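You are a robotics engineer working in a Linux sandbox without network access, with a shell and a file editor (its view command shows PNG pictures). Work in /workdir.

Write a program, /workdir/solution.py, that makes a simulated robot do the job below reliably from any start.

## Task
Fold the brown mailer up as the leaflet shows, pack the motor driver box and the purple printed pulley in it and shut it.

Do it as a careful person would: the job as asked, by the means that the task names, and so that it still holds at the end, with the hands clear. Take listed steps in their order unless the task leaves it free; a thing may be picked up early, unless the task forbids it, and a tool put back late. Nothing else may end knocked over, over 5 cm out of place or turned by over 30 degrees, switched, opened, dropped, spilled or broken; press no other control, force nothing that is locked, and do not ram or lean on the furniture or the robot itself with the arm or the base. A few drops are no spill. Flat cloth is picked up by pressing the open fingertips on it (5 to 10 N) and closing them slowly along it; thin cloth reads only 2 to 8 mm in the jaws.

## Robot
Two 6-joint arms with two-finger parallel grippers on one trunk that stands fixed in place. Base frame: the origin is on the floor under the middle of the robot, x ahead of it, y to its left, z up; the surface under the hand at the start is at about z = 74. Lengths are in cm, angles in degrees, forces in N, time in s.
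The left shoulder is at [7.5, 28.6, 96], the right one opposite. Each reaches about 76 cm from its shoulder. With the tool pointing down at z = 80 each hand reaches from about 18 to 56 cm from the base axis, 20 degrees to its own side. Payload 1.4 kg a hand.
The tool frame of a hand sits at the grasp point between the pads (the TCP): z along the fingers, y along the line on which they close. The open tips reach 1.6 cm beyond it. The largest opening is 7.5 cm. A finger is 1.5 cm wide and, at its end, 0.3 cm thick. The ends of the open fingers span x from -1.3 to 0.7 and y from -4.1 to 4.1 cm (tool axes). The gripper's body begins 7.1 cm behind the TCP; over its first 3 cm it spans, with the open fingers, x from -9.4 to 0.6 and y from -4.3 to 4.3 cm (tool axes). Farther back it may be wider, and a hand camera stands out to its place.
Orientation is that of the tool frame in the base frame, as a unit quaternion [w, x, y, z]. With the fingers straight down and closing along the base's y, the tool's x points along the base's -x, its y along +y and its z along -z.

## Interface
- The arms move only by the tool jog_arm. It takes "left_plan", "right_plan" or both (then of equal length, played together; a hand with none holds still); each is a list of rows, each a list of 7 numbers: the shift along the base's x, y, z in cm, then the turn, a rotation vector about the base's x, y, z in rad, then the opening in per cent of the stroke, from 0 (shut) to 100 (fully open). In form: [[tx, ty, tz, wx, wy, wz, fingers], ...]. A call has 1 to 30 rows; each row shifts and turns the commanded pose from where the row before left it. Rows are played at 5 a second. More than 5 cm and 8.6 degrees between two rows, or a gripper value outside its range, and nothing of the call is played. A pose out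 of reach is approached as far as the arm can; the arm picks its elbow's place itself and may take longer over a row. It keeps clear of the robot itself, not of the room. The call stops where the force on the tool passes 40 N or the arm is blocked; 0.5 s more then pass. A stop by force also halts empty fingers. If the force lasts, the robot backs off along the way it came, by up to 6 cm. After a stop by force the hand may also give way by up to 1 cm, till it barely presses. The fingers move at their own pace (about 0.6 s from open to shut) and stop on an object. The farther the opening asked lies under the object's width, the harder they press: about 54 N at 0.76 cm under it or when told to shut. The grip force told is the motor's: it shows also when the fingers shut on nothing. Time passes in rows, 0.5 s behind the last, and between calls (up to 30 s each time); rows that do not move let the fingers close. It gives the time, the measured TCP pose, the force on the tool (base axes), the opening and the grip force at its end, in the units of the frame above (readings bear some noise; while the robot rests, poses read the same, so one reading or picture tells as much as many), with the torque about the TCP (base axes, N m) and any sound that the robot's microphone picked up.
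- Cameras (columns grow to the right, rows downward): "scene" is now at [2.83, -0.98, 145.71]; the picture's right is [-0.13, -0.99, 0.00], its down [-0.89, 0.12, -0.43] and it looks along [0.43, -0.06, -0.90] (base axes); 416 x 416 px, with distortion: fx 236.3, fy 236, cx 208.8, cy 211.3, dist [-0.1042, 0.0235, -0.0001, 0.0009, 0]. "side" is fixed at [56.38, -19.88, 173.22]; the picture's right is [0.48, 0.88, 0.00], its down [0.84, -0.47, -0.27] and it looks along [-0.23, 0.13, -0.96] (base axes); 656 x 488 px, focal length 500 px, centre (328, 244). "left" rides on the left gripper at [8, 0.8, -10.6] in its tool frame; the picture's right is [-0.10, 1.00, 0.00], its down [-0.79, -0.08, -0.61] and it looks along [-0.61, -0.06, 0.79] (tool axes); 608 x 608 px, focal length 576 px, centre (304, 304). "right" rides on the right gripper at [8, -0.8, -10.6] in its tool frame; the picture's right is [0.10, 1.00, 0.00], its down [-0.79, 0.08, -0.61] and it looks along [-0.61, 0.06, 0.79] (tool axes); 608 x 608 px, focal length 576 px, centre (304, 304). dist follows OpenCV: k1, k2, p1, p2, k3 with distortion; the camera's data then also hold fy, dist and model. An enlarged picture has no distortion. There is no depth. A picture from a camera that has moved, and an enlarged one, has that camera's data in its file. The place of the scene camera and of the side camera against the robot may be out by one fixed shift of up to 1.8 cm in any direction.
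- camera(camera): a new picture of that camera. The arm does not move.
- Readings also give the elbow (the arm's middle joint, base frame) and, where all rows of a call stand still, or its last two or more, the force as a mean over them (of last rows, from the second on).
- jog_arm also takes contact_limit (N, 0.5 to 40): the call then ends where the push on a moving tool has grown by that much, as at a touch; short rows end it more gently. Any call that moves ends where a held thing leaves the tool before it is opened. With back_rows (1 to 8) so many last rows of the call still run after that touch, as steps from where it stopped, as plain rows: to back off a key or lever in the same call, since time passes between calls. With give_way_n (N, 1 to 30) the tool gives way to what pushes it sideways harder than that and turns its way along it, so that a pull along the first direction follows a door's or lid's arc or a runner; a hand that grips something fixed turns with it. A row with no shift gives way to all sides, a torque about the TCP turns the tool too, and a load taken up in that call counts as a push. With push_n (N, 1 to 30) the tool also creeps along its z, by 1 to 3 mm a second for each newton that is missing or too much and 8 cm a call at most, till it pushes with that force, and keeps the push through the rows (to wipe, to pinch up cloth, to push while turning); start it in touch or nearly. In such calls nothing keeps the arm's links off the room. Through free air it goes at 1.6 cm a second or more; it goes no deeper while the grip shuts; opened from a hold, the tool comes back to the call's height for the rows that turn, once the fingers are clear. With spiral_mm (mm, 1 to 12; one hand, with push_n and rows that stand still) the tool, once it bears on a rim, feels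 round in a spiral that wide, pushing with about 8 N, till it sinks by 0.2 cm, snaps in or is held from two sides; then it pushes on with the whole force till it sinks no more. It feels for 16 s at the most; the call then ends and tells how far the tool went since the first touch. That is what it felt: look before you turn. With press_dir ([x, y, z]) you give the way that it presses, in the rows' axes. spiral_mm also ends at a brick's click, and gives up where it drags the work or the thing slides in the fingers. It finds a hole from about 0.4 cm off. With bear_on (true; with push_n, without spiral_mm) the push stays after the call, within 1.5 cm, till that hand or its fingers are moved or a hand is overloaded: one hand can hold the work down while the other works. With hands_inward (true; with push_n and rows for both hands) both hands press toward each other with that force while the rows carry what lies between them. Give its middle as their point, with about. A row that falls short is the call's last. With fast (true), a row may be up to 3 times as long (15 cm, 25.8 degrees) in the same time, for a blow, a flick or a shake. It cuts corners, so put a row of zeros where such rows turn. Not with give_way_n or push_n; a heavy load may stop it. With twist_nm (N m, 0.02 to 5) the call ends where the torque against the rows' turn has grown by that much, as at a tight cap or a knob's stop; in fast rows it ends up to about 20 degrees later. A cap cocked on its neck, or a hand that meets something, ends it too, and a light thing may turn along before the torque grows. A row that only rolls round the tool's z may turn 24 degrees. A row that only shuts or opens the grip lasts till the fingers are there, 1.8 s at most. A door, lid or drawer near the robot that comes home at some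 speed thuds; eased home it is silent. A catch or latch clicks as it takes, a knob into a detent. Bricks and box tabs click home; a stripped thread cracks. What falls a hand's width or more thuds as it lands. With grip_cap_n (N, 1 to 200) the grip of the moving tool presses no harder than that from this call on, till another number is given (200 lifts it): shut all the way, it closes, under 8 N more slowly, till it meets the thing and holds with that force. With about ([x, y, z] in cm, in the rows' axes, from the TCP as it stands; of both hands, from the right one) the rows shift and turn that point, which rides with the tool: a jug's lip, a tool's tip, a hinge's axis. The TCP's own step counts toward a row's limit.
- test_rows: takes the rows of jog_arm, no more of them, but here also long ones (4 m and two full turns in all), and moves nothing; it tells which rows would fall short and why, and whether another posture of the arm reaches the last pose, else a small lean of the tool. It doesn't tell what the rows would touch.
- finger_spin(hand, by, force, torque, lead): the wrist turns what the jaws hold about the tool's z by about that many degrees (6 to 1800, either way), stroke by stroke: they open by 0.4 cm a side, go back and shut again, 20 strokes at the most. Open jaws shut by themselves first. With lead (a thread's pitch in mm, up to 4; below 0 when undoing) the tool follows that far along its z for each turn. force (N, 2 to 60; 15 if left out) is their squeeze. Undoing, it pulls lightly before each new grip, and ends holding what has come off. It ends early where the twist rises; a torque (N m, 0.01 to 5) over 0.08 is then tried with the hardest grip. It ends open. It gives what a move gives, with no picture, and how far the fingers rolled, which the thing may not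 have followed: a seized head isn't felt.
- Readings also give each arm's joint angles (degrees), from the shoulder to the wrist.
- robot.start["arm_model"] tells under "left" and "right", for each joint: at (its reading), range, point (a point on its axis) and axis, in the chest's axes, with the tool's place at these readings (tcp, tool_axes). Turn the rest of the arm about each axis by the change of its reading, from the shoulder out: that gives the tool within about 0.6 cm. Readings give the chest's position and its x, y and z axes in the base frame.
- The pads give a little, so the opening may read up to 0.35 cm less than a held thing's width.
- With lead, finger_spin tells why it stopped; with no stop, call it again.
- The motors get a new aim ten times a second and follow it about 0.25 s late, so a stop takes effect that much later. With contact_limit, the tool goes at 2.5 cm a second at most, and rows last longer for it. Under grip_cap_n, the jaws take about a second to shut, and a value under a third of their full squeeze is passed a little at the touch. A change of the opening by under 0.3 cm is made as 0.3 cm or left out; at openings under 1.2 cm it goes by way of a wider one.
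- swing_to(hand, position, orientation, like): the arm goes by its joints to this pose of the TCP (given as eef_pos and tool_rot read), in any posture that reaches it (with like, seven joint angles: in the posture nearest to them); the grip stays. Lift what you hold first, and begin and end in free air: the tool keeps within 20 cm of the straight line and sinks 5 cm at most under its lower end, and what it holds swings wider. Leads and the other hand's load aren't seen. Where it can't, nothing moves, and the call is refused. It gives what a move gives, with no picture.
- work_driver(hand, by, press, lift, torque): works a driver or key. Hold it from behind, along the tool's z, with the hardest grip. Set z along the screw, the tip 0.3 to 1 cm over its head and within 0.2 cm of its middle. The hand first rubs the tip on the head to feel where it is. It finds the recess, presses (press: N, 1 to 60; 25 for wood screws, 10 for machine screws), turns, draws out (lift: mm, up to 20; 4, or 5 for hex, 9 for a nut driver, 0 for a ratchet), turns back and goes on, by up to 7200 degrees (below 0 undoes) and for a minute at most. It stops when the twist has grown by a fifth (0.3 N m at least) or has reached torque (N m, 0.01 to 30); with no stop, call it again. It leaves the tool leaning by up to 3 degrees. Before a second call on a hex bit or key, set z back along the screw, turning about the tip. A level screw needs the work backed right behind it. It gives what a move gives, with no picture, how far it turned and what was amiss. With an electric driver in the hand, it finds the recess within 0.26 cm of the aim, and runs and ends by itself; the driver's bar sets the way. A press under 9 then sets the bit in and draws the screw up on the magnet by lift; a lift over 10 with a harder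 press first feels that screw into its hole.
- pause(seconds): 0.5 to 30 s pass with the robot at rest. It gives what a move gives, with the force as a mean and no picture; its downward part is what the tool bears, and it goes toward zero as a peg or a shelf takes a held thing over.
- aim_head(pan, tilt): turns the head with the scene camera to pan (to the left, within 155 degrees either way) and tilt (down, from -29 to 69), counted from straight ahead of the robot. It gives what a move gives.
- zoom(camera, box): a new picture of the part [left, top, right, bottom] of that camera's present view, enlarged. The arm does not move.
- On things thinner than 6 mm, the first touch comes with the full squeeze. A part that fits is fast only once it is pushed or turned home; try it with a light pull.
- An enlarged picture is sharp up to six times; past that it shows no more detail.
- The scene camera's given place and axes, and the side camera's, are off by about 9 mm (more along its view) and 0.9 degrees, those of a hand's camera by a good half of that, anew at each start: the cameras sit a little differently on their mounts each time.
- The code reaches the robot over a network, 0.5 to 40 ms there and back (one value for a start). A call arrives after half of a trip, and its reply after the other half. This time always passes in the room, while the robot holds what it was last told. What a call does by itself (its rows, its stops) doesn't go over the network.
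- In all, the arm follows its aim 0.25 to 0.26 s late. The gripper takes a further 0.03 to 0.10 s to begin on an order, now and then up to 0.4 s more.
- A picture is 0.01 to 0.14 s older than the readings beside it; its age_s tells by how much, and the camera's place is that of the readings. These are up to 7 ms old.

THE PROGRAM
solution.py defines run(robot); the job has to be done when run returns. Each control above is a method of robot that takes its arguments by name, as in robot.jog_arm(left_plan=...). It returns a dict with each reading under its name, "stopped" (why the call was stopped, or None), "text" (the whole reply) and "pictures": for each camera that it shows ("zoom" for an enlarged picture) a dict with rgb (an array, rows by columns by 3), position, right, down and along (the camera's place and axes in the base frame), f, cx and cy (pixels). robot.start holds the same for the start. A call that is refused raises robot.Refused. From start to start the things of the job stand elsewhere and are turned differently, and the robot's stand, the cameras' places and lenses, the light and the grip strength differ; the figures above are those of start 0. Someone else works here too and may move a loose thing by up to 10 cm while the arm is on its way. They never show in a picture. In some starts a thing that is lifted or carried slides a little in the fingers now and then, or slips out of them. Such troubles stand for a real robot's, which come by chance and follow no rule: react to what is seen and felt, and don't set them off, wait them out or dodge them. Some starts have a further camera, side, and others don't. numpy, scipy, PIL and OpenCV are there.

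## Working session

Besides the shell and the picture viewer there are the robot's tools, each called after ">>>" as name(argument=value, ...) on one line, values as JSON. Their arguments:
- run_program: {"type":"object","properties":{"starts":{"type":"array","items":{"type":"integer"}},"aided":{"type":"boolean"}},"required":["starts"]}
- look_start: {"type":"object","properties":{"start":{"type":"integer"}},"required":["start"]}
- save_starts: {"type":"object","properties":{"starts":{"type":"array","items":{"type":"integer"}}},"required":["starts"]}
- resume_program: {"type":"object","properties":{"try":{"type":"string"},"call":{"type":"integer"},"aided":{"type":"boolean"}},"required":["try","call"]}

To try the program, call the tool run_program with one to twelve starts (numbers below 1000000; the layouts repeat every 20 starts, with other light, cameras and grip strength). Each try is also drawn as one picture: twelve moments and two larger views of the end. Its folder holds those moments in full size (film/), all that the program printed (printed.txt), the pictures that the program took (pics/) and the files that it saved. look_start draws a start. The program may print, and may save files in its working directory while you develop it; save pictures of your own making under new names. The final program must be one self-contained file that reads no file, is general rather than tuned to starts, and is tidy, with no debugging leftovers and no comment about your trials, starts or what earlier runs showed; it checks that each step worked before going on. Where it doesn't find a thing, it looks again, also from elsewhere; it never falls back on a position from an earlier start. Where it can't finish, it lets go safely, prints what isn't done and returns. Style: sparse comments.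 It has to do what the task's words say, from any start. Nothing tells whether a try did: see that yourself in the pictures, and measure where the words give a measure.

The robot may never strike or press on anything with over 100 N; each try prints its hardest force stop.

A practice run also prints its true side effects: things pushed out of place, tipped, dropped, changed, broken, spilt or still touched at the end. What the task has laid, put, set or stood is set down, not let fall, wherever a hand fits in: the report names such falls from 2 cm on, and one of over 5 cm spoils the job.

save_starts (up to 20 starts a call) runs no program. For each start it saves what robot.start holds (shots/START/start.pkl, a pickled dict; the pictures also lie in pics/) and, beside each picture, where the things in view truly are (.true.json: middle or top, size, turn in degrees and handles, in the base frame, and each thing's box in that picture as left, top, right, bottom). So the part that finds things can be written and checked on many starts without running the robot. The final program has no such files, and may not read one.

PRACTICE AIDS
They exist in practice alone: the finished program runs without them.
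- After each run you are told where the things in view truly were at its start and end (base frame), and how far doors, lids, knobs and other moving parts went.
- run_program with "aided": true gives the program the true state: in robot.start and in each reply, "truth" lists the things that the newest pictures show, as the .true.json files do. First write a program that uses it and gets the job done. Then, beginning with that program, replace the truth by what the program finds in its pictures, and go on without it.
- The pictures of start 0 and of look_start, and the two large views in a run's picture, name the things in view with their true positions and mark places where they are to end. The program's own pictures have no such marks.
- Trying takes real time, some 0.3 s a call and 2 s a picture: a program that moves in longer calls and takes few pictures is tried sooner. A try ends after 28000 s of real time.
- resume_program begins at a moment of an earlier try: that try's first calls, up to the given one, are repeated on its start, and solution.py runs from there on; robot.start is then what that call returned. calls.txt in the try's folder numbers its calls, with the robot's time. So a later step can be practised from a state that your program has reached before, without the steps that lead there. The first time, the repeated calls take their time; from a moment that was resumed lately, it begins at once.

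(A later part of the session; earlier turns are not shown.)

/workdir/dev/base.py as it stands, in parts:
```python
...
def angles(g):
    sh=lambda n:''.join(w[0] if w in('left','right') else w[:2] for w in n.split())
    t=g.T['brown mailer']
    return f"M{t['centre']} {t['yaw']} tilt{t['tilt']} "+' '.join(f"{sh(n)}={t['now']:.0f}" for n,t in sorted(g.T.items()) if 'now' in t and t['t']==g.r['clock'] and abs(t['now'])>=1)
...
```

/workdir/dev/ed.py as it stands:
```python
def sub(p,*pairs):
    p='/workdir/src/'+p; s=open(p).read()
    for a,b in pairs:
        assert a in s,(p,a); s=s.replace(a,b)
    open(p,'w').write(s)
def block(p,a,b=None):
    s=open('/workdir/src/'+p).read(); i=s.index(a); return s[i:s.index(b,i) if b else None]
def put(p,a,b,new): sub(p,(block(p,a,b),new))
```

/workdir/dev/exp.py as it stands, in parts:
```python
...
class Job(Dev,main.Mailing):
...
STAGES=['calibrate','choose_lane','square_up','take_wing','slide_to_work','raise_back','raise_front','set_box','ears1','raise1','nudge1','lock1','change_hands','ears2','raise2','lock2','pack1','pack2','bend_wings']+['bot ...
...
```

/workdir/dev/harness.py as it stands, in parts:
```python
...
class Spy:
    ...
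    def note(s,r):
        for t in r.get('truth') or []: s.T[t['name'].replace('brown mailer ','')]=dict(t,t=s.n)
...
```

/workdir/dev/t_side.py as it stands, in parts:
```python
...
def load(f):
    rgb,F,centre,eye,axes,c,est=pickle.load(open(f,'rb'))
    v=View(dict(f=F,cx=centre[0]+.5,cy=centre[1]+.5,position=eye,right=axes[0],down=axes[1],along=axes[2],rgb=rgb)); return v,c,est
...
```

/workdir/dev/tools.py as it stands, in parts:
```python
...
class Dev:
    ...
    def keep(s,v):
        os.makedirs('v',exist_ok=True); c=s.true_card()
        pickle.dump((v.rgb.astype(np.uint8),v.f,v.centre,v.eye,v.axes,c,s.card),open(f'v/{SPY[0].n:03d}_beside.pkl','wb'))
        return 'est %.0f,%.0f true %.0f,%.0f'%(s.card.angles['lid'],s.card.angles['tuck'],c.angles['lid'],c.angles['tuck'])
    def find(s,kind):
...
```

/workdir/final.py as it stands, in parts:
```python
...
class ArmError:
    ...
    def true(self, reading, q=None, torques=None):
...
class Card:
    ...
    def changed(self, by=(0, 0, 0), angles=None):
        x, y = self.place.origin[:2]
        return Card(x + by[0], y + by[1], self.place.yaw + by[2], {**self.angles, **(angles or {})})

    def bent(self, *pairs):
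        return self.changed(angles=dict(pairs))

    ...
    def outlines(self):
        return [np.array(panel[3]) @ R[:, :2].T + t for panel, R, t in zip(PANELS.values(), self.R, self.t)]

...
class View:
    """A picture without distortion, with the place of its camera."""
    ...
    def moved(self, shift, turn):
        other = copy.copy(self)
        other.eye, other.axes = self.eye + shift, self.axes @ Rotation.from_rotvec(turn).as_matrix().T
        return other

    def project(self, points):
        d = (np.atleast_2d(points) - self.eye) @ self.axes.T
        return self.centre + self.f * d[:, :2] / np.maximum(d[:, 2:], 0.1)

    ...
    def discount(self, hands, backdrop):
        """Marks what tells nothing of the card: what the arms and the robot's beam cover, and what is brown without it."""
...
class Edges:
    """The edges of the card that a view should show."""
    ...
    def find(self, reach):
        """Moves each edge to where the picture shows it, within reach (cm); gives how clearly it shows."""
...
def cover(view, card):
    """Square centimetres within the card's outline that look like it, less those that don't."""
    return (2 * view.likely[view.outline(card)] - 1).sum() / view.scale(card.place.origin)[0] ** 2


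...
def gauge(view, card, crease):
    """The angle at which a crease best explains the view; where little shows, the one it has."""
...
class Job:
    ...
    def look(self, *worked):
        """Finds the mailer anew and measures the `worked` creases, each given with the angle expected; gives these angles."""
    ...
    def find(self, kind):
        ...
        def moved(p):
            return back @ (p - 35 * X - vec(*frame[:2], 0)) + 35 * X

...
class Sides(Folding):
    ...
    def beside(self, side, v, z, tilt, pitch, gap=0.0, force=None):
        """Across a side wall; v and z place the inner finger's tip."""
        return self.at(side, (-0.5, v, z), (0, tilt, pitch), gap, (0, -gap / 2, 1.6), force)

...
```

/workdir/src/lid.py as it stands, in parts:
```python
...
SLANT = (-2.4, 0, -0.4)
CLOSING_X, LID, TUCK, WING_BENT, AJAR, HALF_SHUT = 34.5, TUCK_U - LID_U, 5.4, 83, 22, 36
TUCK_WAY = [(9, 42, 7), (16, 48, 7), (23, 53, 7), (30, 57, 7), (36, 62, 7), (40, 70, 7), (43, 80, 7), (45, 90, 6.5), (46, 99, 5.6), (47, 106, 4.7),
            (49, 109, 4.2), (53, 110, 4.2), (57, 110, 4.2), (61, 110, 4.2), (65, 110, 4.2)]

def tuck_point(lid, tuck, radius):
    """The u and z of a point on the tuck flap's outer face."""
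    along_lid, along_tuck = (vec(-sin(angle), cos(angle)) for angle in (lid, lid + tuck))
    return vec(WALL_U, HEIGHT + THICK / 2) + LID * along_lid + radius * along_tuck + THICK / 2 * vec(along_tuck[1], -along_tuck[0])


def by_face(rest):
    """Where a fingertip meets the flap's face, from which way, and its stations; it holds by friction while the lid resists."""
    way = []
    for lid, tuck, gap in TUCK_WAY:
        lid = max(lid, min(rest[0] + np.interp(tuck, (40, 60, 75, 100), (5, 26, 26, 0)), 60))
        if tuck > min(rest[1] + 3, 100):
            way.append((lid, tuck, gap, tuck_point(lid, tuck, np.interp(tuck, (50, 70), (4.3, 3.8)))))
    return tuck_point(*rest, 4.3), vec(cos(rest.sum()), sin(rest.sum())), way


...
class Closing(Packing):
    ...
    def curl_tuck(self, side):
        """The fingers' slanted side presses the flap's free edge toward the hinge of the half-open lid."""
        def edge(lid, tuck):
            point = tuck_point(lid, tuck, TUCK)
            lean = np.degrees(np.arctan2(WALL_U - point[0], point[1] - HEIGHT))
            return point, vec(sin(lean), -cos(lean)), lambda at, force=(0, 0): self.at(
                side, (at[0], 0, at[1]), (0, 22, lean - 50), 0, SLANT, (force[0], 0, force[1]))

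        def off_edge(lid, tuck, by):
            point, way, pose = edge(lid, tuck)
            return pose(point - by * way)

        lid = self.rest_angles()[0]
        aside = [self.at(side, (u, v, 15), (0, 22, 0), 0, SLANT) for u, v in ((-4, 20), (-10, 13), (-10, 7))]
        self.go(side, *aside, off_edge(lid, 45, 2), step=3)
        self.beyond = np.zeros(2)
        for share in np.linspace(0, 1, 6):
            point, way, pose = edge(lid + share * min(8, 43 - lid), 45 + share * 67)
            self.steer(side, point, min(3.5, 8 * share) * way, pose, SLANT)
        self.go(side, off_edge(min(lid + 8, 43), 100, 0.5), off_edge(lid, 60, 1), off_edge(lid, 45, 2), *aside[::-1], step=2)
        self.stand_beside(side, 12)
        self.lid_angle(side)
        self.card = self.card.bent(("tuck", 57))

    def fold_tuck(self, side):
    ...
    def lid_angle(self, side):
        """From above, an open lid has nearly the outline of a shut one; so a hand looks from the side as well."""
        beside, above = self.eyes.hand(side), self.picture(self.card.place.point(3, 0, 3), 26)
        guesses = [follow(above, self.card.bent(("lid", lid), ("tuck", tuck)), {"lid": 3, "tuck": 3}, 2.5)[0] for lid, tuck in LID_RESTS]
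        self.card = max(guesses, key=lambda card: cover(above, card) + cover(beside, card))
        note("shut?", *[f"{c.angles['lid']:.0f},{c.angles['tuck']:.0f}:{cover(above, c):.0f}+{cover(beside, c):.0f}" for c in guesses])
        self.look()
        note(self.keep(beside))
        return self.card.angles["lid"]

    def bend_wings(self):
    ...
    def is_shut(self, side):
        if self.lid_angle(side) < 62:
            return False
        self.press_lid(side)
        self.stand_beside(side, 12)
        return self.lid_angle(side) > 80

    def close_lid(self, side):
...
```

```bash
cd /workdir/dev; sed -n 88,140p ../src/eyes.py; cat > ov.py <<'E'
import sys,pickle,json,glob; sys.path[:0]=['/workdir/src']
from job import *
from PIL import Image
np.set_printoptions(precision=2,suppress=True)
def recs(d):
    out=[]; f=open(d+'/rec.pkl','rb')
    try:
        while 1: out.append(pickle.load(f))
    except EOFError: return out
d='/workdir/runs/112_start229'
D=[pickle.load(open(f,'rb')) for f in sorted(glob.glob('ck/*.pkl'),key=lambda f:-__import__('os').path.getmtime(f))[:3]]
D=[x for x in D if x['done'][-1]=='bend_wings'][0]; mount=D['job']['eyes']['mounts'][LEFT]; gains=D['job']['eyes']['gains'][LEFT]
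print(mount[0])
ims=[]
for (n,name,c,reads),f in list(zip([r for r in recs(d) if r[1].startswith('steer') and r[2].angles['tuck']>80],sorted(glob.glob(d+'/pics/4[4-6]*_left.png'))))[:3:2]:
    pic=json.load(open(f[:-3]+'json')); pic['rgb']=np.array(Image.open(f).convert('RGB'))
    v=View(pic,gains); p=Pose(*reads[LEFT]); v.eye=p.p+p.R@mount[0]; v.axes=mount[1]@p.R.T
    im=np.ascontiguousarray(pic['rgb'][:,:,::-1])
    for k,o in zip(PANELS,c.outlines()):
        if k in('lid','tuck',('wing',LEFT)): cv2.polylines(im,[np.round(v.project(o)).astype(np.int32)],True,(0,255,0),1)
    for s in (1,-1): cv2.circle(im,tuple(np.round(v.project(p.p+p.R@vec(.6,s*p.gap/2,1.6))[0]).astype(int)),3,(0,0,255),-1)
    ims.append(im[:450])
cv2.imwrite('/workdir/v/a.png',np.hstack(ims))
E
python3 ov.py
```

```text
        self.gains = dict.fromkeys(("scene", *NAME), 1.0)

    def balance(self, camera, views):
        """Takes a camera's colour cast out of these views and later ones: the table is grey, and the card redder."""
        colours = np.concatenate([view.table_colours() for view in views])
        colours = colours[colours.sum(1) > 0.6 * np.percentile(colours.sum(1), 80)] + 1
        redness = colours[:, 0] / colours[:, 2]
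        grey = np.median(colours[redness < 1.2 * np.percentile(redness, 5)], 0)
        self.gains[camera] = self.gains[camera] * grey.mean() / grey
        for view in views:
            view.tint(grey.mean() / grey)

    def turn_head(self, pan, tilt):
        self.arms.now = self.robot.aim_head(pan=pan, tilt=tilt)
        self.head, self.head_error = self.robot.camera(camera="scene")["pictures"]["scene"], np.zeros(6)

    def scene(self, point, half):
        """An enlarged picture from the head that reaches `half` centimetres round the point."""
        head = self.head
        shift, turn = self.head_error[:3], cv2.Rodrigues(self.head_error[3:])[0]
        d = np.array([head["right"], head["down"], head["along"]]) @ turn.T @ (point - head["position"] - shift)
        lens = np.array([[head["f"], 0, head["cx"]], [0, head.get("fy", head["f"]), head["cy"]], [0, 0, 1]], float)
        pixel = cv2.projectPoints(d[None], np.zeros(3), np.zeros(3), lens, vec(*head.get("dist", [0] * 5)))[0].ravel()
        size = min(head["rgb"].shape[:2])
        radius = min(half * head["f"] / d[2], size / 2 - 1)
        x, y = np.clip(pixel, radius, size - radius)
        box = [int(round(b)) for b in (x - radius, y - radius, x + radius, y + radius)]
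        return View(self.robot.zoom(camera="scene", box=box)["pictures"]["zoom"], self.gains["scene"]).moved(shift, self.head_error[3:])

    def hand(self, side):
        view = View(self.robot.camera(camera=NAME[side])["pictures"][NAME[side]], self.gains[side])
        if side in self.mounts:
            pose, (eye, axes) = self.arms.read(side), self.mounts[side]
            view.eye, view.axes = pose.p + pose.R @ eye, axes @ pose.R.T
        return view


def locate(view, card, reach, yaws):
    """Shifts and turns the card to where its outline holds the brown best; also gives how well (up to 1)."""
    cell, half = 0.6, 62
    n = half + int(reach / cell)
    brown = view.overhead(view.likely, card.place.origin, n, cell)
    best = (-np.inf,)
    for yaw in yaws:
        shape = np.zeros((2 * half + 1,) * 2, np.uint8)
        for outline in card.changed((0, 0, yaw)).outlines():
            cells = (view.on_plane(view.project(outline), TABLE) - card.place.origin)[:, 1::-1] / cell + half
            cv2.fillPoly(shape, [np.round(cells * 16).astype(np.int32)], 1, shift=4)
        border = cv2.dilate(shape, np.ones((7, 7))) - shape
        score = cv2.matchTemplate(brown, (shape / shape.sum() - 0.5 * border / border.sum()).astype(np.float32), cv2.TM_CCORR)
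        i, j = np.unravel_index(score.argmax(), score.shape)
        best = max(best, (score[i, j], (i + half - n) * cell, (j + half - n) * cell, yaw))
    return card.changed(best[1:]), best[0]
[  7.92   0.51 -11.33]
```

View /workdir/v/a.png

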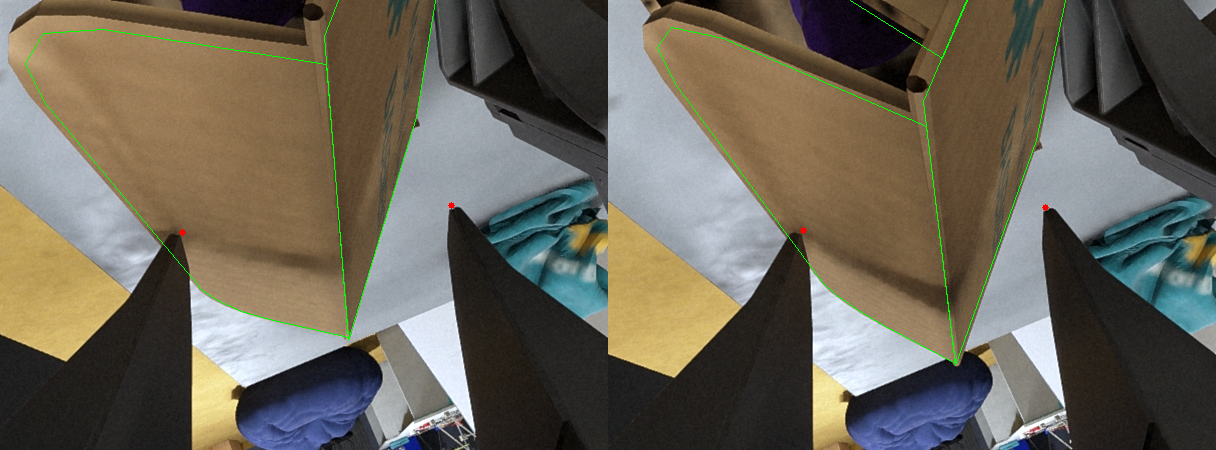

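```bash
cd /workdir/dev; python3 - <<'E'
from ed import *
sub('lid.py',("""(43, 80, 7), (45, 90, 6.5), (46, 99, 5.6), (47, 106, 4.7),
            (49, 109, 4.2)""","""(43, 79, 6), (45, 87, 4.9), (46, 95, 4.5), (47, 103, 4.5),
            (49, 109, 4.2)"""))
E
cp exp_base.py exp.py; grep -n -A1 '^TUCK_WAY' ../src/lid.py
```

```text
7:TUCK_WAY = [(9, 42, 7), (16, 48, 7), (23, 53, 7), (30, 57, 7), (36, 62, 7), (40, 70, 7), (43, 79, 6), (45, 87, 4.9), (46, 95, 4.5), (47, 103, 4.5),
8-            (49, 109, 4.2), (53, 110, 4.2), (57, 110, 4.2), (61, 110, 4.2), (65, 110, 4.2)]
```

>>> resume_program(try="111_start229", call=369, aided=true)

```text
start 229: the program ran to its end; ended at 597 s after 54 calls; force stops 0; side effects: none; picture: runs/113_start229/film.png
truly, at the start (base frame, cm): brown mailer middle [37.4, -7.9, 74.1], turned -98.0 degrees; motor driver box middle [46.6, 25.0, 74.9], turned 36.0 degrees; brown mailer inside top [37.8, -8.0, 74.3], turned -98.0 degrees; purple printed pulley middle [48.5, -33.8, 74.8], turned 150.0 degrees; brown mailer left front ear middle [30.9, 4.4, 74.1], turned to -0.0 degrees (shut 90.0, open 0.0); brown mailer left wall top middle [39.6, 7.5, 74.1], turned to 0.0 degrees (shut 90.0, open 0.0); brown mailer left outer wall middle [39.1, 4.2, 74.1], turned to -0.0 degrees (shut 90.0, open 0.0); brown mailer left inner wall middle [40.0, 10.7, 74.1], turned to 0.0 degrees (shut 90.0, open 0.0); brown mailer front wall middle [29.2, -6.8, 74.1], turned to 0.0 degrees (shut 90.0, open 0.0); brown mailer left back ear middle [47.1, 2.2, 74.1], turned to 0.0 degrees (shut 90.0, open 0.0); brown mailer back wall middle [45.7, -9.1, 74.1], turned to -0.0 degrees (shut 90.0, open 0.0); brown mailer left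 lid wing middle [55.3, 0.0, 74.1], turned to 0.0 degrees (shut 90.0, open 0.0); brown mailer right front ear middle [27.7, -18.1, 74.1], turned to -0.0 degrees (shut 90.0, open 0.0); brown mailer right outer wall middle [35.8, -20.1, 74.1], turned to -0.0 degrees (shut 90.0, open 0.0); brown mailer lid middle [53.8, -10.2, 74.1], turned to -0.0 degrees (shut 90.0, open 0.0); brown mailer right inner wall middle [34.9, -26.6, 74.1], turned to 0.0 degrees (shut 90.0, open 0.0)
truly, at the end (base frame, cm): brown mailer middle [33.3, 0.6, 74.1], turned -88.0 degrees; motor driver box middle [33.9, 4.4, 75.2], turned -1.0 degrees; brown mailer inside top [33.7, 0.6, 74.3], turned -88.0 degrees; purple printed pulley middle [33.7, -2.7, 75.1], turned 146.0 degrees; brown mailer right wall top middle [33.6, -8.4, 80.1], turned to 80.6 degrees (shut 90.0, open 0.0); brown mailer left wall top middle [33.1, 9.6, 80.1], turned to 79.6 degrees (shut 90.0, open 0.0); brown mailer right outer wall middle [33.6, -8.7, 77.1], turned to 89.6 degrees (shut 90.0, open 0.0); brown mailer left outer wall middle [33.1, 10.0, 77.1], turned to 89.6 degrees (shut 90.0, open 0.0); brown mailer right inner wall middle [33.6, -8.0, 77.3], turned to 98.6 degrees (shut 90.0, open 0.0); brown mailer left inner wall middle [33.1, 9.3, 77.3], turned to 99.6 degrees (shut 90.0, open 0.0); brown mailer right lid wing middle [33.7, -7.5, 77.7], turned to 90.5 degrees (shut 90.0, open 0.0); brown mailer left lid wing middle [33.2, 8.8, 77.7], turned to 90.1 degrees (shut 90.0, open 0.0); napkin middle [59.6, 43.8, 76.2], its own corners [[49.9, 45.8, 75.0], [54.1, 35.5, 74.1], [56.6, 36.9, 74.1], [70.3, 53.3, 74.1]], 23% lying open; teal t-shirt middle [61.9, -52.0, 77.5], its own corners (two of the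 hem, then the upper outer ends) [[53.8, -51.6, 74.2], [61.4, -49.7, 74.1], [63.5, -61.9, 74.1], [55.8, -44.7, 74.3]], the middle of its top edge [71.1, -57.3, 74.2], 17% lying open; brown mailer lid middle [33.4, 0.6, 79.8], turned to 91.4 degrees (shut 90.0, open 0.0); brown mailer front wall middle [27.9, 0.5, 77.1], turned to 89.3 degrees (shut 90.0, open 0.0)
truly, parts that move: brown mailer left front ear turns from 90 (shut) to 0 (open) degrees: -0 at the start, -0 to 89.5 on the way, 89.5 at the end; brown mailer left wall top turns from 90 (shut) to 0 (open) degrees: 0 at the start, 0 to 79.6 on the way, 79.6 at the end; brown mailer left outer wall turns from 90 (shut) to 0 (open) degrees: -0 at the start, -0 to 89.6 on the way, 89.6 at the end; brown mailer left inner wall turns from 90 (shut) to 0 (open) degrees: 0 at the start, 0 to 99.6 on the way, 99.6 at the end; brown mailer front wall turns from 90 (shut) to 0 (open) degrees: 0 at the start, 0 to 89.8 on the way, 89.3 at the end; brown mailer left back ear turns from 90 (shut) to 0 (open) degrees: 0 at the start, 0 to 89.5 on the way, 89.5 at the end; brown mailer back wall turns from 90 (shut) to 0 (open) degrees: -0 at the start, -0 to 91.3 on the way, 91.1 at the end; brown mailer left lid wing turns from 90 (shut) to 0 (open) degrees: 0 at the start, 0 to 90.3 on the way, 90.1 at the end
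```

```bash
cd /workdir/dev; grep -E 'steer|press_|fold_t|^est|FAIL|=shut' ../runs/113_start229/log.txt | cut -c1-150 | sed -n '6,28p'
```

```text
391 steer151: lid=24 tuck=66 r4.3,-0.1 | l -3.5,0.5,15.4 e0.3,-0.2,0.5 r-2,-3,-0 F2,-0,3 w6.9 f-/tuck*@0
392 steer151: lid=31 tuck=71 r4.2,-0.1 | l -4.4,0.5,14.0 e-0.1,-0.3,0.5 r-2,-2,-0 F-1,1,4 w6.9 f-/tuck*@0
393 steer151: lid=33 tuck=79 r4.1,-0.1 | l -4.4,0.6,13.1 e-0.3,-0.4,0.8 r-2,-2,-1 F-2,-0,4 w6.9 f-/tuck*@-0
394 steer151: M33.8,0.1,1 lid=38 tuck=88 r4.2,-0.2 | l -4.7,0.5,11.8 e-0.5,-0.5,0.6 r-3,-2,-1 F-2,2,6 w6.0 f-/tuck*@0
395 steer151: lid=41 tuck=94 r4.0,-0.1 | l -4.7,0.6,10.9 e-0.6,-0.4,0.5 r-2,-1,-1 F-2,1,4 w4.9 f+/lid0.3@0 f-/tuck*@0
396 steer151: M33.9,0.0,2 tuck=99 r3.9,-0.1 | l -4.4,0.5,10.5 e-0.6,-0.6,0.6 r-2,-1,-1 F-2,-0,4 w4.5 f+/lid*@0 f-/tuck*@0
397 steer151: M34.0,-0.1,2 lid=45 tuck=104 r3.9,-0.1 | l -4.4,0.5,9.9 e-0.8,-0.7,0.5 r-2,-1,-1 F-4,-1,3 w4.5 f+/lid*@0 f-/tuck*@0
398 steer151: M34.1,-0.1,3 lid=48 tuck=111 r3.6,-0.1 | l -3.9,0.5,9.5 e-0.8,-0.8,0.6 r-2,-1,-2 F-2,-0,5 w4.1 f+/lid*@0 f-/tuck*@-0
399 steer151: lid=53 tuck=115 r3.6,-0.1 | l -4.0,0.5,8.7 e-0.9,-0.8,0.4 r-3,-0,-2 F-4,3,5 w4.2 f+/lid0.1@0 f-/tuck*@0
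400 steer151: M34.2,-0.1,3 lid=56 r3.7,-0.2 | l -4.1,0.5,8.1 e-0.9,-0.7,0.4 r-2,-1,-2 F-3,0,4 w4.1 f+/lid0.1@0 f-/tuck*@0
401 steer151: M34.2,-0.1,2 lid=61 tuck=118 r3.6,-0.1 | l -4.1,0.4,7.3 e-0.8,-0.7,0.2 r-2,-1,-2 F-3,-1,4 w4.1 f+/lid0.1@0 f-/tuck*@0
402 steer151: lid=65 r3.6,-0.1 | l -4.2,0.5,6.6 e-0.7,-0.6,0.1 r-2,-1,-2 F-1,0,3 w4.2 f+/lid0.2@0 f-/tuck*@0
404 press_207: M34.4,0.1,1 lid=81 tuck=105 | l -3.5,-0.0,6.4 e0.6,-1.8,1.6 r-4,-2,-1 F-3,-1,3 w4.0 f+/lid0.1@0 f-/front*@1 f-/tuck*@0
405 press_208: M33.3,0.6,2 tuck=98 | l -3.0,-0.1,6.9 e1.4,-0.7,0.9 r-2,-4,-0 F-2,2,3 w7.0 f+/lid*@0
406 press_209: lid=92 tuck=88 | l -3.2,-0.1,5.8 e2.6,-2.0,2.4 r-5,-6,-1 F-1,1,11 w7.0 f+/lid*@0
407 press_210: | l -3.6,-0.4,6.1 e0.3,0.4,-0.3 r1,-0,0 F2,-1,-1 w7.0 f+/lid0.1@0
est 95,88 true 92,88
415 look press_lid d0.1 y-1 q0.94
416 press_221: | l -3.3,0.5,5.7 e0.3,-0.5,1.6 r-3,0,-0 F-1,-0,9 w5.0 f+/lid*@-0 f-/lid*@-0
417 press_222: | l -3.4,0.6,5.9 e-0.1,0.6,-0.6 r-0,1,-0 F4,-4,-1 w5.0 f+/lid*@0 f-/lid0.0@0
est 95,88 true 91,88
423 =shut: M33.3,0.6,2 back=91? front=89? Lbe=90 Lfe=90 Linner=100 Lwing=90 Louter=90 Ltop=80 lid=91? Rbe=90? Rfe=90? Rinner=99 Rwing=90 Router=90 Rto
```

```bash
cd /workdir/dev; cat > tk.py <<'E'
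import sys,pickle,glob,os; sys.path[:0]=['/workdir/src']
from lid import *
def mk(t):
    v=View(dict(rgb=t[0],f=t[1],cx=t[2][0]+.5,cy=t[2][1]+.5,position=t[3],right=t[4][0],down=t[4][1],along=t[4][2])); return v
for f in sorted(glob.glob('/workdir/runs/1[01]*/v/*beside.pkl')):
    t=pickle.load(open(f,'rb')); true,est=t[5],t[6]
    if true.angles['lid']>70: continue
    b=mk(t); u=pickle.load(open(f.replace('beside','lid_angle'),'rb')); a=mk(u); a.discount({k:Pose(*p) for k,p in u[6].items()},None)
    def best(fn): return max(range(20,112,3),key=lambda k:fn(est.bent(('tuck',k))))
    E=lambda v,c:(Edges(v,c).find(0.3)-0.6).sum()
    def fitted():
        x,_=fit(lambda x:[(b.moved(x[:3],np.zeros(3)),est.changed(angles={'tuck':k+x[3],'lid':est.angles['lid']+x[4]})),(a,est.changed(angles={'tuck':k+x[3],'lid':est.angles['lid']+x[4]}))],np.zeros(5),(.4,.4,.4,8,3),(1,.7,.5,.3),None,0.1); return '%.0f,%.0f'%(est.angles['lid']+x[4],k+x[3])
    k=best(lambda c:cover(a,c)+cover(b,c))
    print(f[14:26],os.path.basename(f)[:3],'true %.0f,%.0f est %.0f,%.0f'%(true.angles['lid'],true.angles['tuck'],est.angles['lid'],est.angles['tuck']),'above',best(lambda c:cover(a,c)),'beside',best(lambda c:cover(b,c)),'both',k,'gauge a',gauge(a,est,'tuck').round(),'b',gauge(b,est,'tuck').round(),'fit',fitted())
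E
python3 tk.py
```

```text
101_start210 399 true 2,38 est 5,38 above 26 beside 53 both 53 gauge a 38.0 b 34.0 fit 5,40
101_start210 427 true 2,38 est 5,46 above 26 beside 47 both 47 gauge a 38.0 b 58.0 fit 5,38
101_start210 448 true 2,38 est 5,36 above 23 beside 50 both 50 gauge a 36.0 b 68.0 fit 5,39
101_start210 493 true 2,34 est 5,38 above 29 beside 56 both 56 gauge a 38.0 b 58.0 fit 5,50
101_start210 515 true 2,38 est 6,37 above 23 beside 59 both 59 gauge a 37.0 b 33.0 fit 5,62
106_start215 414 true 52,32 est 55,82 above 20 beside 35 both 35 gauge a 22.0 b 34.0 fit 54,33
106_start215 459 true 41,46 est 43,58 above 20 beside 50 both 50 gauge a 102.0 b 50.0 fit 42,47
107_start215 414 true 52,32 est 54,33 above 20 beside 38 both 38 gauge a 25.0 b 33.0 fit 54,34
107_start215 431 true 50,54 est 51,60 above 20 beside 59 both 59 gauge a 88.0 b 60.0 fit 51,55
107_start215 446 true 52,53 est 56,34 above 20 beside 53 both 53 gauge a 38.0 b 54.0 fit 54,52
108_start215 414 true 52,32 est 54,33 above 20 beside 38 both 38 gauge a 25.0 b 33.0 fit 54,34
108_start215 432 true 49,54 est 50,60 above 20 beside 59 both 59 gauge a 88.0 b 56.0 fit 50,55
108_start215 447 true 52,54 est 55,34 above 20 beside 53 both 53 gauge a 38.0 b 54.0 fit 54,53
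108_start215 465 true 52,57 est 54,60 above 20 beside 59 both 59 gauge a 84.0 b 60.0 fit 53,57
108_start215 492 true 52,52 est 57,34 above 20 beside 50 both 50 gauge a 38.0 b 50.0 fit 56,50
108_start215 510 true 53,59 est 54,60 above 20 beside 62 both 62 gauge a 84.0 b 60.0 fit 54,59
108_start215 539 true 53,52 est 57,34 above 20 beside 50 both 50 gauge a 38.0 b 50.0 fit 56,50
108_start215 556 true 52,59 est 54,60 above 20 beside 62 both 62 gauge a 80.0 b 60.0 fit 53,61
108_start215 580 true 53,52 est 56,60 above 20 beside 53 both 53 gauge a 80.0 b 52.0 fit 56,49
108_start215 598 true 53,60 est 55,60 above 20 beside 62 both 62 gauge a 84.0 b 60.0 fit 54,62
108_start215 629 true 53,54 est 58,34 above 20 beside 50 both 50 gauge a 38.0 b 50.0 fit 56,51
109_start215 414 true 52,32 est 54,33 above 20 beside 38 both 38 gauge a 25.0 b 33.0 fit 54,34
109_start215 431 true 48,54 est 50,60 above 20 beside 59 both 59 gauge a 88.0 b 60.0 fit 49,57
109_start215 447 true 42,42 est 43,43 above 20 beside 47 both 47 gauge a 107.0 b 47.0 fit 42,43
109_start215 466 true 50,58 est 51,60 above 20 beside 62 both 62 gauge a 84.0 b 64.0 fit 51,59
109_start215 482 true 42,45 est 50,33 above 41 beside 32 both 32 gauge a 13.0 b 37.0 fit 44,43
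111_start229 403 true 13,61 est 16,38 above 71 beside 68 both 68 gauge a 58.0 b 66.0 fit 15,64
111_start229 424 true 14,61 est 16,38 above 74 beside 71 both 71 gauge a 54.0 b 70.0 fit 16,62
111_start229 457 true 14,113 est 17,38 above 65 beside 71 both 71 gauge a 54.0 b 30.0 fit 17,66
111_start229 491 true 13,62 est 15,38 above 20 beside 71 both 71 gauge a 62.0 b 70.0 fit 14,63
111_start229 515 true 14,111 est 17,38 above 53 beside 71 both 71 gauge a 54.0 b 70.0 fit 16,66
111_start229 547 true 13,61 est 15,38 above 65 beside 71 both 71 gauge a 66.0 b 50.0 fit 14,62
```

```bash
cd /workdir/dev; python3 - <<'E'
from ed import *
sub('lid.py',("""        note("shut?",""","""        if self.card.angles["lid"] < DOWN:
            self.card = gauge_tuck(beside, above, self.card)
        note("shut?","""),
("""        self.lid_angle(side)
        self.card = self.card.bent(("tuck", 57))
""","""        self.lid_angle(side)
"""),
("self.lid_angle(side) < 62","self.lid_angle(side) < DOWN"),
("CLOSING_X, LID, TUCK, WING_BENT, AJAR, HALF_SHUT = 34.5, TUCK_U - LID_U, 5.4, 83, 22, 36","CLOSING_X, LID, TUCK, WING_BENT = 34.5, TUCK_U - LID_U, 5.4, 83\nAJAR, HALF_SHUT, DOWN = 22, 36, 62"),
("""def by_face(rest):""","""def gauge_tuck(beside, above, card):
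    \"\"\"The card with the tuck flap as it shows in a view from the side and one from above.\"\"\"
    rough = max(range(20, 112, 3), key=lambda tuck: cover(beside, card.bent(("tuck", tuck))))
    x, _ = fit(lambda x: [(view, card.bent(("tuck", x[3]))) for view in (beside.moved(x[:3], np.zeros(3)), above)],
               vec(0, 0, 0, rough), (0.4, 0.4, 0.4, 8), (1.0, 0.7, 0.5, 0.3), trust=0.1)
    return card.bent(("tuck", x[3]))


def by_face(rest):"""))
E
cp exp_base.py exp.py; cat >> exp.py <<'E'
def _botch(s):
    side=-s.lead; s.loose=('lid',); s.card=s.card.bent(('back',90),('lid',s.card.angles['lid']+s.card.angles['back']-90)); s.look(); s.bend_wings()
    W=lid.TUCK_WAY; lid.TUCK_WAY=W[:6]+[(43,80,7),(45,90,6.5),(46,99,6.5),(47,106,5.6),(49,109,4.7)]+W[-4:]
    s.close_lid(side); lid.TUCK_WAY=W
Job.botch=_botch; STAGES.insert(-1,'botch')
E
```

```text
(no output)
```

>>> resume_program(try="111_start229", call=369, aided=true)

```text
start 229: the program ran to its end; ended at 599 s after 55 calls; force stops 0; side effects: none; picture: runs/114_start229/film.png
truly, at the start (base frame, cm): brown mailer middle [37.4, -7.9, 74.1], turned -98.0 degrees; motor driver box middle [46.6, 25.0, 74.9], turned 36.0 degrees; brown mailer inside top [37.8, -8.0, 74.3], turned -98.0 degrees; purple printed pulley middle [48.5, -33.8, 74.8], turned 150.0 degrees; brown mailer left front ear middle [30.9, 4.4, 74.1], turned to -0.0 degrees (shut 90.0, open 0.0); brown mailer left wall top middle [39.6, 7.5, 74.1], turned to 0.0 degrees (shut 90.0, open 0.0); brown mailer left outer wall middle [39.1, 4.2, 74.1], turned to -0.0 degrees (shut 90.0, open 0.0); brown mailer left inner wall middle [40.0, 10.7, 74.1], turned to 0.0 degrees (shut 90.0, open 0.0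); brown mailer front wall middle [29.2, -6.8, 74.1], turned to 0.0 degrees (shut 90.0, open 0.0); brown mailer left back ear middle [47.1, 2.2, 74.1], turned to 0.0 degrees (shut 90.0, open 0.0); brown mailer back wall middle [45.7, -9.1, 74.1], turned to -0.0 degrees (shut 90.0, open 0.0); brown mailer left lid wing middle [55.3, 0.0, 74.1], turned to 0.0 degrees (shut 90.0, open 0.0); brown mailer right front ear middle [27.7, -18.1, 74.1], turned to -0.0 degrees (shut 90.0, open 0.0); brown mailer right outer wall middle [35.8, -20.1, 74.1], turned to -0.0 degrees (shut 90.0, open 0.0); brown mailer lid middle [53.8, -10.2, 74.1], turned to -0.0 degrees (shut 90.0, open 0.0); brown mailer right inner wall middle [34.9, -26.6, 74.1], turned to 0.0 degrees (shut 90.0, open 0.0)
truly, at the end (base frame, cm): brown mailer middle [33.6, 0.5, 74.1], turned -87.0 degrees; motor driver box middle [34.0, 4.2, 75.2], turned 0.0 degrees; brown mailer inside top [34.0, 0.5, 74.3], turned -87.0 degrees; purple printed pulley middle [33.8, -2.6, 75.1], turned 145.0 degrees; brown mailer right wall top middle [34.0, -8.5, 80.1], turned to 80.6 degrees (shut 90.0, open 0.0); brown mailer left wall top middle [33.1, 9.5, 80.1], turned to 79.6 degrees (shut 90.0, open 0.0); brown mailer right outer wall middle [34.1, -8.9, 77.1], turned to 89.6 degrees (shut 90.0, open 0.0); brown mailer right inner wall middle [34.0, -8.2, 77.3], turned to 98.6 degrees (shut 90.0, open 0.0); brown mailer left outer wall middle [33.1, 9.8, 77.1], turned to 89.6 degrees (shut 90.0, open 0.0); brown mailer right lid wing middle [34.1, -7.7, 77.7], turned to 90.5 degrees (shut 90.0, open 0.0); brown mailer left inner wall middle [33.2, 9.1, 77.3], turned to 99.6 degrees (shut 90.0, open 0.0); brown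 mailer left lid wing middle [33.3, 8.6, 77.7], turned to 90.2 degrees (shut 90.0, open 0.0); napkin middle [59.6, 43.8, 76.2], its own corners [[49.9, 45.8, 75.0], [54.1, 35.5, 74.1], [56.6, 36.9, 74.1], [70.3, 53.3, 74.1]], 23% lying open; teal t-shirt middle [61.9, -52.0, 77.5], its own corners (two of the hem, then the upper outer ends) [[53.8, -51.6, 74.2], [61.4, -49.7, 74.1], [63.5, -61.9, 74.1], [55.8, -44.7, 74.3]], the middle of its top edge [71.1, -57.3, 74.2], 17% lying open; brown mailer lid middle [33.6, 0.5, 79.8], turned to 91.3 degrees (shut 90.0, open 0.0); brown mailer front wall middle [28.2, 0.2, 77.1], turned to 89.2 degrees (shut 90.0, open 0.0)
truly, parts that move: brown mailer left front ear turns from 90 (shut) to 0 (open) degrees: -0 at the start, -0 to 89.5 on the way, 89.5 at the end; brown mailer left wall top turns from 90 (shut) to 0 (open) degrees: 0 at the start, 0 to 79.6 on the way, 79.6 at the end; brown mailer left outer wall turns from 90 (shut) to 0 (open) degrees: -0 at the start, -0 to 89.6 on the way, 89.6 at the end; brown mailer left inner wall turns from 90 (shut) to 0 (open) degrees: 0 at the start, 0 to 99.6 on the way, 99.6 at the end; brown mailer front wall turns from 90 (shut) to 0 (open) degrees: 0 at the start, 0 to 89.4 on the way, 89.2 at the end; brown mailer left back ear turns from 90 (shut) to 0 (open) degrees: 0 at the start, 0 to 89.5 on the way, 89.5 at the end; brown mailer back wall turns from 90 (shut) to 0 (open) degrees: -0 at the start, -0 to 91.3 on the way, 91.2 at the end; brown mailer left lid wing turns from 90 (shut) to 0 (open) degrees: 0 at the start, 0 to 90.3 on the way, 90.2 at the end
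```

```bash
cd /workdir/dev; awk '/=botch/{p=1} p' ../runs/114_start229/log.txt | grep -E 'steer|press_|fold_t|^est|FAIL|=shut|^CK|=botch|hold_f|shove' | cut -c1-130 | head -40
```

```text
410 =botch: M33.6,0.5,3 back=91? front=89? Lbe=90 Lfe=90 Linner=100 Lwing=90 Louter=90 Ltop=80 lid=91? Rbe=90 Rfe=90 Rinner=99 Rwi
CK botch call 410 clock 579 real 120
est 95,88 true 91,88
416 look press_lid d0.1 y-0 q0.95
417 press_229: | l -3.7,0.4,5.7 e-0.0,-0.6,1.7 r-1,-1,-1 F-1,1,9 w4.9 f+/lid*@-0 f-/lid*@-0
418 press_230: | l -3.8,0.3,5.9 e-0.5,0.3,-0.6 r1,0,-1 F-4,4,-0 w4.9 f+/lid0.2@0 f-/lid0.0@0
est 95,88 true 91,88
424 =shut: M33.6,0.5,3 back=91? front=89? Lbe=90 Lfe=90 Linner=100 Lwing=90 Louter=90 Ltop=80 lid=91? Rbe=90? Rfe=90? Rinner=99 Rw
CK shut call 424 clock 599 real 24
```

```bash
cd /workdir/dev; cp exp_base.py exp.py; cat >> exp.py <<'E'
def _botch(s):
    side=-s.lead; s.loose=('lid',); s.card=s.card.bent(('back',90),('lid',s.card.angles['lid']+s.card.angles['back']-90)); s.look(); s.bend_wings()
    W=lid.TUCK_WAY; lid.TUCK_WAY=W[:6]+[(43,80,7),(43,90,7),(40,100,7),(36,110,7)]
    s.press_home=lambda side:None
    s.close_lid(side); lid.TUCK_WAY=W; del s.press_home
Job.botch=_botch; STAGES.insert(-1,'botch')
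E
```

```text
(no output)
```

>>> resume_program(try="111_start229", call=369, aided=true)

```text
start 229: the program ran to its end; ended at 624 s after 76 calls; force stops 0; side effects: none; picture: runs/115_start229/film.png
truly, at the start (base frame, cm): brown mailer middle [37.4, -7.9, 74.1], turned -98.0 degrees; motor driver box middle [46.6, 25.0, 74.9], turned 36.0 degrees; brown mailer inside top [37.8, -8.0, 74.3], turned -98.0 degrees; purple printed pulley middle [48.5, -33.8, 74.8], turned 150.0 degrees; brown mailer left front ear middle [30.9, 4.4, 74.1], turned to -0.0 degrees (shut 90.0, open 0.0); brown mailer left wall top middle [39.6, 7.5, 74.1], turned to 0.0 degrees (shut 90.0, open 0.0); brown mailer left outer wall middle [39.1, 4.2, 74.1], turned to -0.0 degrees (shut 90.0, open 0.0); brown mailer left inner wall middle [40.0, 10.7, 74.1], turned to 0.0 degrees (shut 90.0, open 0.0); brown mailer front wall middle [29.2, -6.8, 74.1], turned to 0.0 degrees (shut 90.0, open 0.0); brown mailer left back ear middle [47.1, 2.2, 74.1], turned to 0.0 degrees (shut 90.0, open 0.0); brown mailer back wall middle [45.7, -9.1, 74.1], turned to -0.0 degrees (shut 90.0, open 0.0); brown mailer left lid wing middle [55.3, 0.0, 74.1], turned to 0.0 degrees (shut 90.0, open 0.0); brown mailer right front ear middle [27.7, -18.1, 74.1], turned to -0.0 degrees (shut 90.0, open 0.0); brown mailer right outer wall middle [35.8, -20.1, 74.1], turned to -0.0 degrees (shut 90.0, open 0.0); brown mailer lid middle [53.8, -10.2, 74.1], turned to -0.0 degrees (shut 90.0, open 0.0); brown mailer right inner wall middle [34.9, -26.6, 74.1], turned to 0.0 degrees (shut 90.0, open 0.0)
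truly, at the end (base frame, cm): brown mailer middle [33.1, 0.5, 74.1], turned -88.0 degrees; motor driver box middle [33.5, 4.3, 75.2], turned 0.0 degrees; brown mailer inside top [33.5, 0.6, 74.3], turned -88.0 degrees; purple printed pulley middle [33.2, -2.6, 75.1], turned 145.0 degrees; brown mailer right wall top middle [33.4, -8.5, 80.1], turned to 80.6 degrees (shut 90.0, open 0.0); brown mailer left wall top middle [32.8, 9.6, 80.1], turned to 79.6 degrees (shut 90.0, open 0.0); brown mailer right outer wall middle [33.4, -8.8, 77.1], turned to 89.6 degrees (shut 90.0, open 0.0); brown mailer right inner wall middle [33.4, -8.1, 77.3], turned to 98.6 degrees (shut 90.0, open 0.0); brown mailer left outer wall middle [32.8, 9.9, 77.1], turned to 89.6 degrees (shut 90.0, open 0.0); brown mailer right lid wing middle [33.4, -7.6, 77.7], turned to 90.5 degrees (shut 90.0, open 0.0); brown mailer left inner wall middle [32.8, 9.2, 77.3], turned to 99.6 degrees (shut 90.0, open 0.0); brown mailer left lid wing middle [32.9, 8.7, 77.7], turned to 90.1 degrees (shut 90.0, open 0.0); napkin middle [59.6, 43.8, 76.2], its own corners [[49.9, 45.8, 75.0], [54.1, 35.5, 74.1], [56.6, 36.9, 74.1], [70.3, 53.3, 74.1]], 23% lying open; teal t-shirt middle [61.9, -52.0, 77.5], its own corners (two of the hem, then the upper outer ends) [[53.8, -51.6, 74.2], [61.4, -49.7, 74.1], [63.5, -61.9, 74.1], [55.8, -44.7, 74.3]], the middle of its top edge [71.1, -57.3, 74.2], 17% lying open; brown mailer lid middle [33.1, 0.5, 79.8], turned to 91.4 degrees (shut 90.0, open 0.0); brown mailer front wall middle [27.7, 0.4, 77.1], turned to 89.3 degrees (shut 90.0, open 0.0)
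truly, parts that move: brown mailer left front ear turns from 90 (shut) to 0 (open) degrees: -0 at the start, -0 to 89.5 on the way, 89.5 at the end; brown mailer left wall top turns from 90 (shut) to 0 (open) degrees: 0 at the start, 0 to 79.6 on the way, 79.6 at the end; brown mailer left outer wall turns from 90 (shut) to 0 (open) degrees: -0 at the start, -0 to 89.6 on the way, 89.6 at the end; brown mailer left inner wall turns from 90 (shut) to 0 (open) degrees: 0 at the start, 0 to 99.6 on the way, 99.6 at the end; brown mailer front wall turns from 90 (shut) to 0 (open) degrees: 0 at the start, 0 to 89.4 on the way, 89.3 at the end; brown mailer left back ear turns from 90 (shut) to 0 (open) degrees: 0 at the start, 0 to 89.5 on the way, 89.5 at the end; brown mailer back wall turns from 90 (shut) to 0 (open) degrees: -0 at the start, -0 to 91.3 on the way, 91.1 at the end; brown mailer left lid wing turns from 90 (shut) to 0 (open) degrees: 0 at the start, 0 to 90.3 on the way, 90.1 at the end
```

```bash
cd /workdir/dev; awk '/=botch/{p=1} p' ../runs/115_start229/log.txt | grep -E 'steer|press_|fold_t|^est|FAIL|=shut|^CK|=botch|hold_f|shove' | cut -c1-130 | head -30
```

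```text
402 =botch: M33.8,0.2,1 back=91? front=89? Lbe=90 Lfe=90 Linner=100 Lwing=90 Louter=90 Ltop=80 lid=19? Rbe=90 Rfe=90 Rinner=99 Rwi
CK botch call 402 clock 567 real 94
est 22,55 true 19,56
413 fold_t196: M33.3,0.2,2 r3.9,-1.5 | l -1.7,0.4,18.3 e-0.2,0.4,-0.3 r-0,-2,-0 F1,-0,1 w7.2 
414 fold_t198: r3.9,-0.5 | l -1.9,0.3,17.3 e-0.1,0.4,-0.2 r-0,-2,-0 F1,1,1 w7.2 f-/tuck0.1@0
415 steer160: M33.4,0.2,2 lid=39 tuck=73 r5.1,-0.3 | l -6.3,0.2,12.3 e0.2,-0.0,0.3 r-1,-3,0 F2,-0,2 w7.2 f-/tuck0.1@0
416 steer160: tuck=80 r5.0,-0.2 | l -5.9,0.3,11.7 e-0.2,-0.1,0.2 r-1,-2,-0 F-1,0,2 w7.2 f-/tuck*@0
417 steer160: lid=36 tuck=88 r4.9,-0.2 | l -5.1,0.3,11.7 e-0.5,-0.2,0.3 r-2,-2,-1 F-1,0,3 w6.0 f-/tuck*@0
418 steer160: tuck=98 r4.6,-0.2 | l -4.5,0.3,11.2 e-0.3,-0.4,0.5 r-2,-2,-1 F-1,0,3 w4.9 f+/lid*@0 f-/tuck*@0
419 steer160: lid=39 tuck=104 r4.2,-0.2 | l -4.1,0.2,10.7 e-0.4,-0.5,0.7 r-2,-2,-1 F-1,-0,4 w4.5 f+/lid*@0 f-/tuck*@0
420 steer160: M33.3,0.2,2 lid=36 tuck=119 r4.7,-0.1 | l -3.1,0.2,10.1 e-0.0,-0.6,0.8 r-2,-3,-1 F-1,-1,3 w4.5 f+/lid*@0 f-/tuck*@0
421 steer160: M33.4,0.2,2 lid=39 tuck=125 r4.5,-0.3 | l -2.9,0.1,9.8 e0.1,-0.7,1.0 r-3,-3,-1 F-1,1,3 w4.1 f+/lid*@0 f-/tuck0.1@0
422 steer160: lid=44 r4.4,-0.3 | l -3.3,0.0,9.0 e0.2,-0.7,1.0 r-3,-3,-1 F2,0,5 w4.1 f+/lid*@0 f-/tuck0.2@0
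423 steer160: lid=49 r4.4,-0.3 | l -3.5,0.0,8.4 e0.4,-0.7,1.1 r-3,-3,-0 F0,2,4 w4.1 f+/lid*@0 f-/tuck0.2@0
424 steer160: lid=54 r4.3,-0.2 | l -3.5,0.1,7.7 e0.6,-0.6,1.2 r-3,-4,0 F-3,2,6 w4.1 f+/lid*@0 f-/tuck0.1@0
425 steer160: M33.3,0.2,2 lid=59 r4.1,-0.3 | l -3.8,-0.0,7.0 e0.6,-0.6,1.3 r-3,-4,0 F-1,4,3 w4.1 f+/lid*@0 f-/tuck0.2@0
426 press_215: M33.5,0.4,2 lid=79 tuck=112 | l -3.1,-0.2,6.6 e0.5,-1.7,1.7 r-5,-5,-1 F-1,-1,4 w4.1 f+/lid0.1@0 f-/front*@1 f-/tuck
427 press_216: M33.1,0.6,2 lid=82 tuck=96 | l -4.0,0.0,6.7 e0.8,-0.6,0.7 r-2,-5,-0 F-1,1,1 w7.0 f+/lid*@0
428 press_217: lid=92 tuck=88 | l -4.0,-0.0,5.7 e2.1,-1.9,2.3 r-6,-7,-0 F-1,2,12 w7.0 f+/lid*@0
429 press_218: | l -4.2,-0.3,5.9 e0.1,0.7,-0.5 r1,-3,1 F-2,4,-0 w7.0 f+/lid0.1@0
est 95,88 true 92,88
437 look press_lid d0.1 y-0 q0.95
438 press_229: | l -3.6,0.6,5.7 e0.1,-0.4,1.6 r-1,-1,-1 F0,1,9 w5.1 f+/lid*@0 f-/lid*@-0
439 press_230: | l -3.7,0.6,5.9 e-0.3,0.5,-0.6 r1,0,-1 F-1,1,-1 w5.2 f+/lid0.2@0 f-/lid*@0
est 95,88 true 91,88
445 =shut: M33.1,0.5,2 back=91? front=89? Lbe=90 Lfe=90 Linner=100 Lwing=90 Louter=90 Ltop=80 lid=91? Rbe=90? Rfe=90? Rinner=99 Rw
CK shut call 445 clock 624 real 93
```

```bash
cd /workdir/dev; python3 - <<'E'
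from ed import *
sub('lid.py',("""    way = []
    for lid, tuck, gap in TUCK_WAY:
        lid = max(lid, min(rest[0] + np.interp(tuck, (40, 60, 75, 100), (5, 26, 26, 0)), 60))
        if tuck > min(rest[1] + 3, 100):
            way.append((lid, tuck, gap, tuck_point(lid, tuck, np.interp(tuck, (50, 70), (4.3, 3.8)))))
""","""    way, spring = [], np.maximum(rest, 18)
    for lid, tuck, gap in TUCK_WAY:
        radius = np.interp(tuck, (50, 70), (4.3, 3.8))
        strain = 1.15 * (tuck - rest[1]) / spring[1] * (1 + LID / radius * cos(tuck))
        balanced = min(rest[0] + spring[0] * min(strain, 1), 60)
        lid = balanced if strain < 1 and tuck < 80 else max(lid, balanced)
        if tuck > min(rest[1] + 3, 100):
            way.append((lid, tuck, gap, tuck_point(lid, tuck, radius)))
"""))
import sys; sys.path[:0]=['/workdir/src']
from lid import *
for r in (2,37),(5,38),(19,55),(13,61),(28,35),(49,57): print(r,[(round(l),t) for l,t,*_ in by_face(vec(*r))[2]])
E
```

```text
(2, 37) [(10, 42), (18, 48), (23, 53), (30, 57), (36, 62), (40, 70), (43, 79), (45, 87), (46, 95), (47, 103), (49, 109), (53, 110), (57, 110), (61, 110), (65, 110)]
(5, 38) [(11, 42), (19, 48), (23, 53), (30, 57), (36, 62), (40, 70), (43, 79), (45, 87), (46, 95), (47, 103), (49, 109), (53, 110), (57, 110), (61, 110), (65, 110)]
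(19, 55) [(25, 62), (31, 70), (34, 79), (45, 87), (46, 95), (47, 103), (49, 109), (53, 110), (57, 110), (61, 110), (65, 110)]
(13, 61) [(19, 70), (22, 79), (45, 87), (46, 95), (47, 103), (49, 109), (53, 110), (57, 110), (61, 110), (65, 110)]
(28, 35) [(46, 42), (56, 48), (56, 53), (56, 57), (56, 62), (56, 70), (56, 79), (56, 87), (56, 95), (52, 103), (49, 109), (53, 110), (57, 110), (61, 110), (65, 110)]
(49, 57) [(60, 62), (60, 70), (60, 79), (60, 87), (60, 95), (60, 103), (54, 109), (53, 110), (57, 110), (61, 110), (65, 110)]
```

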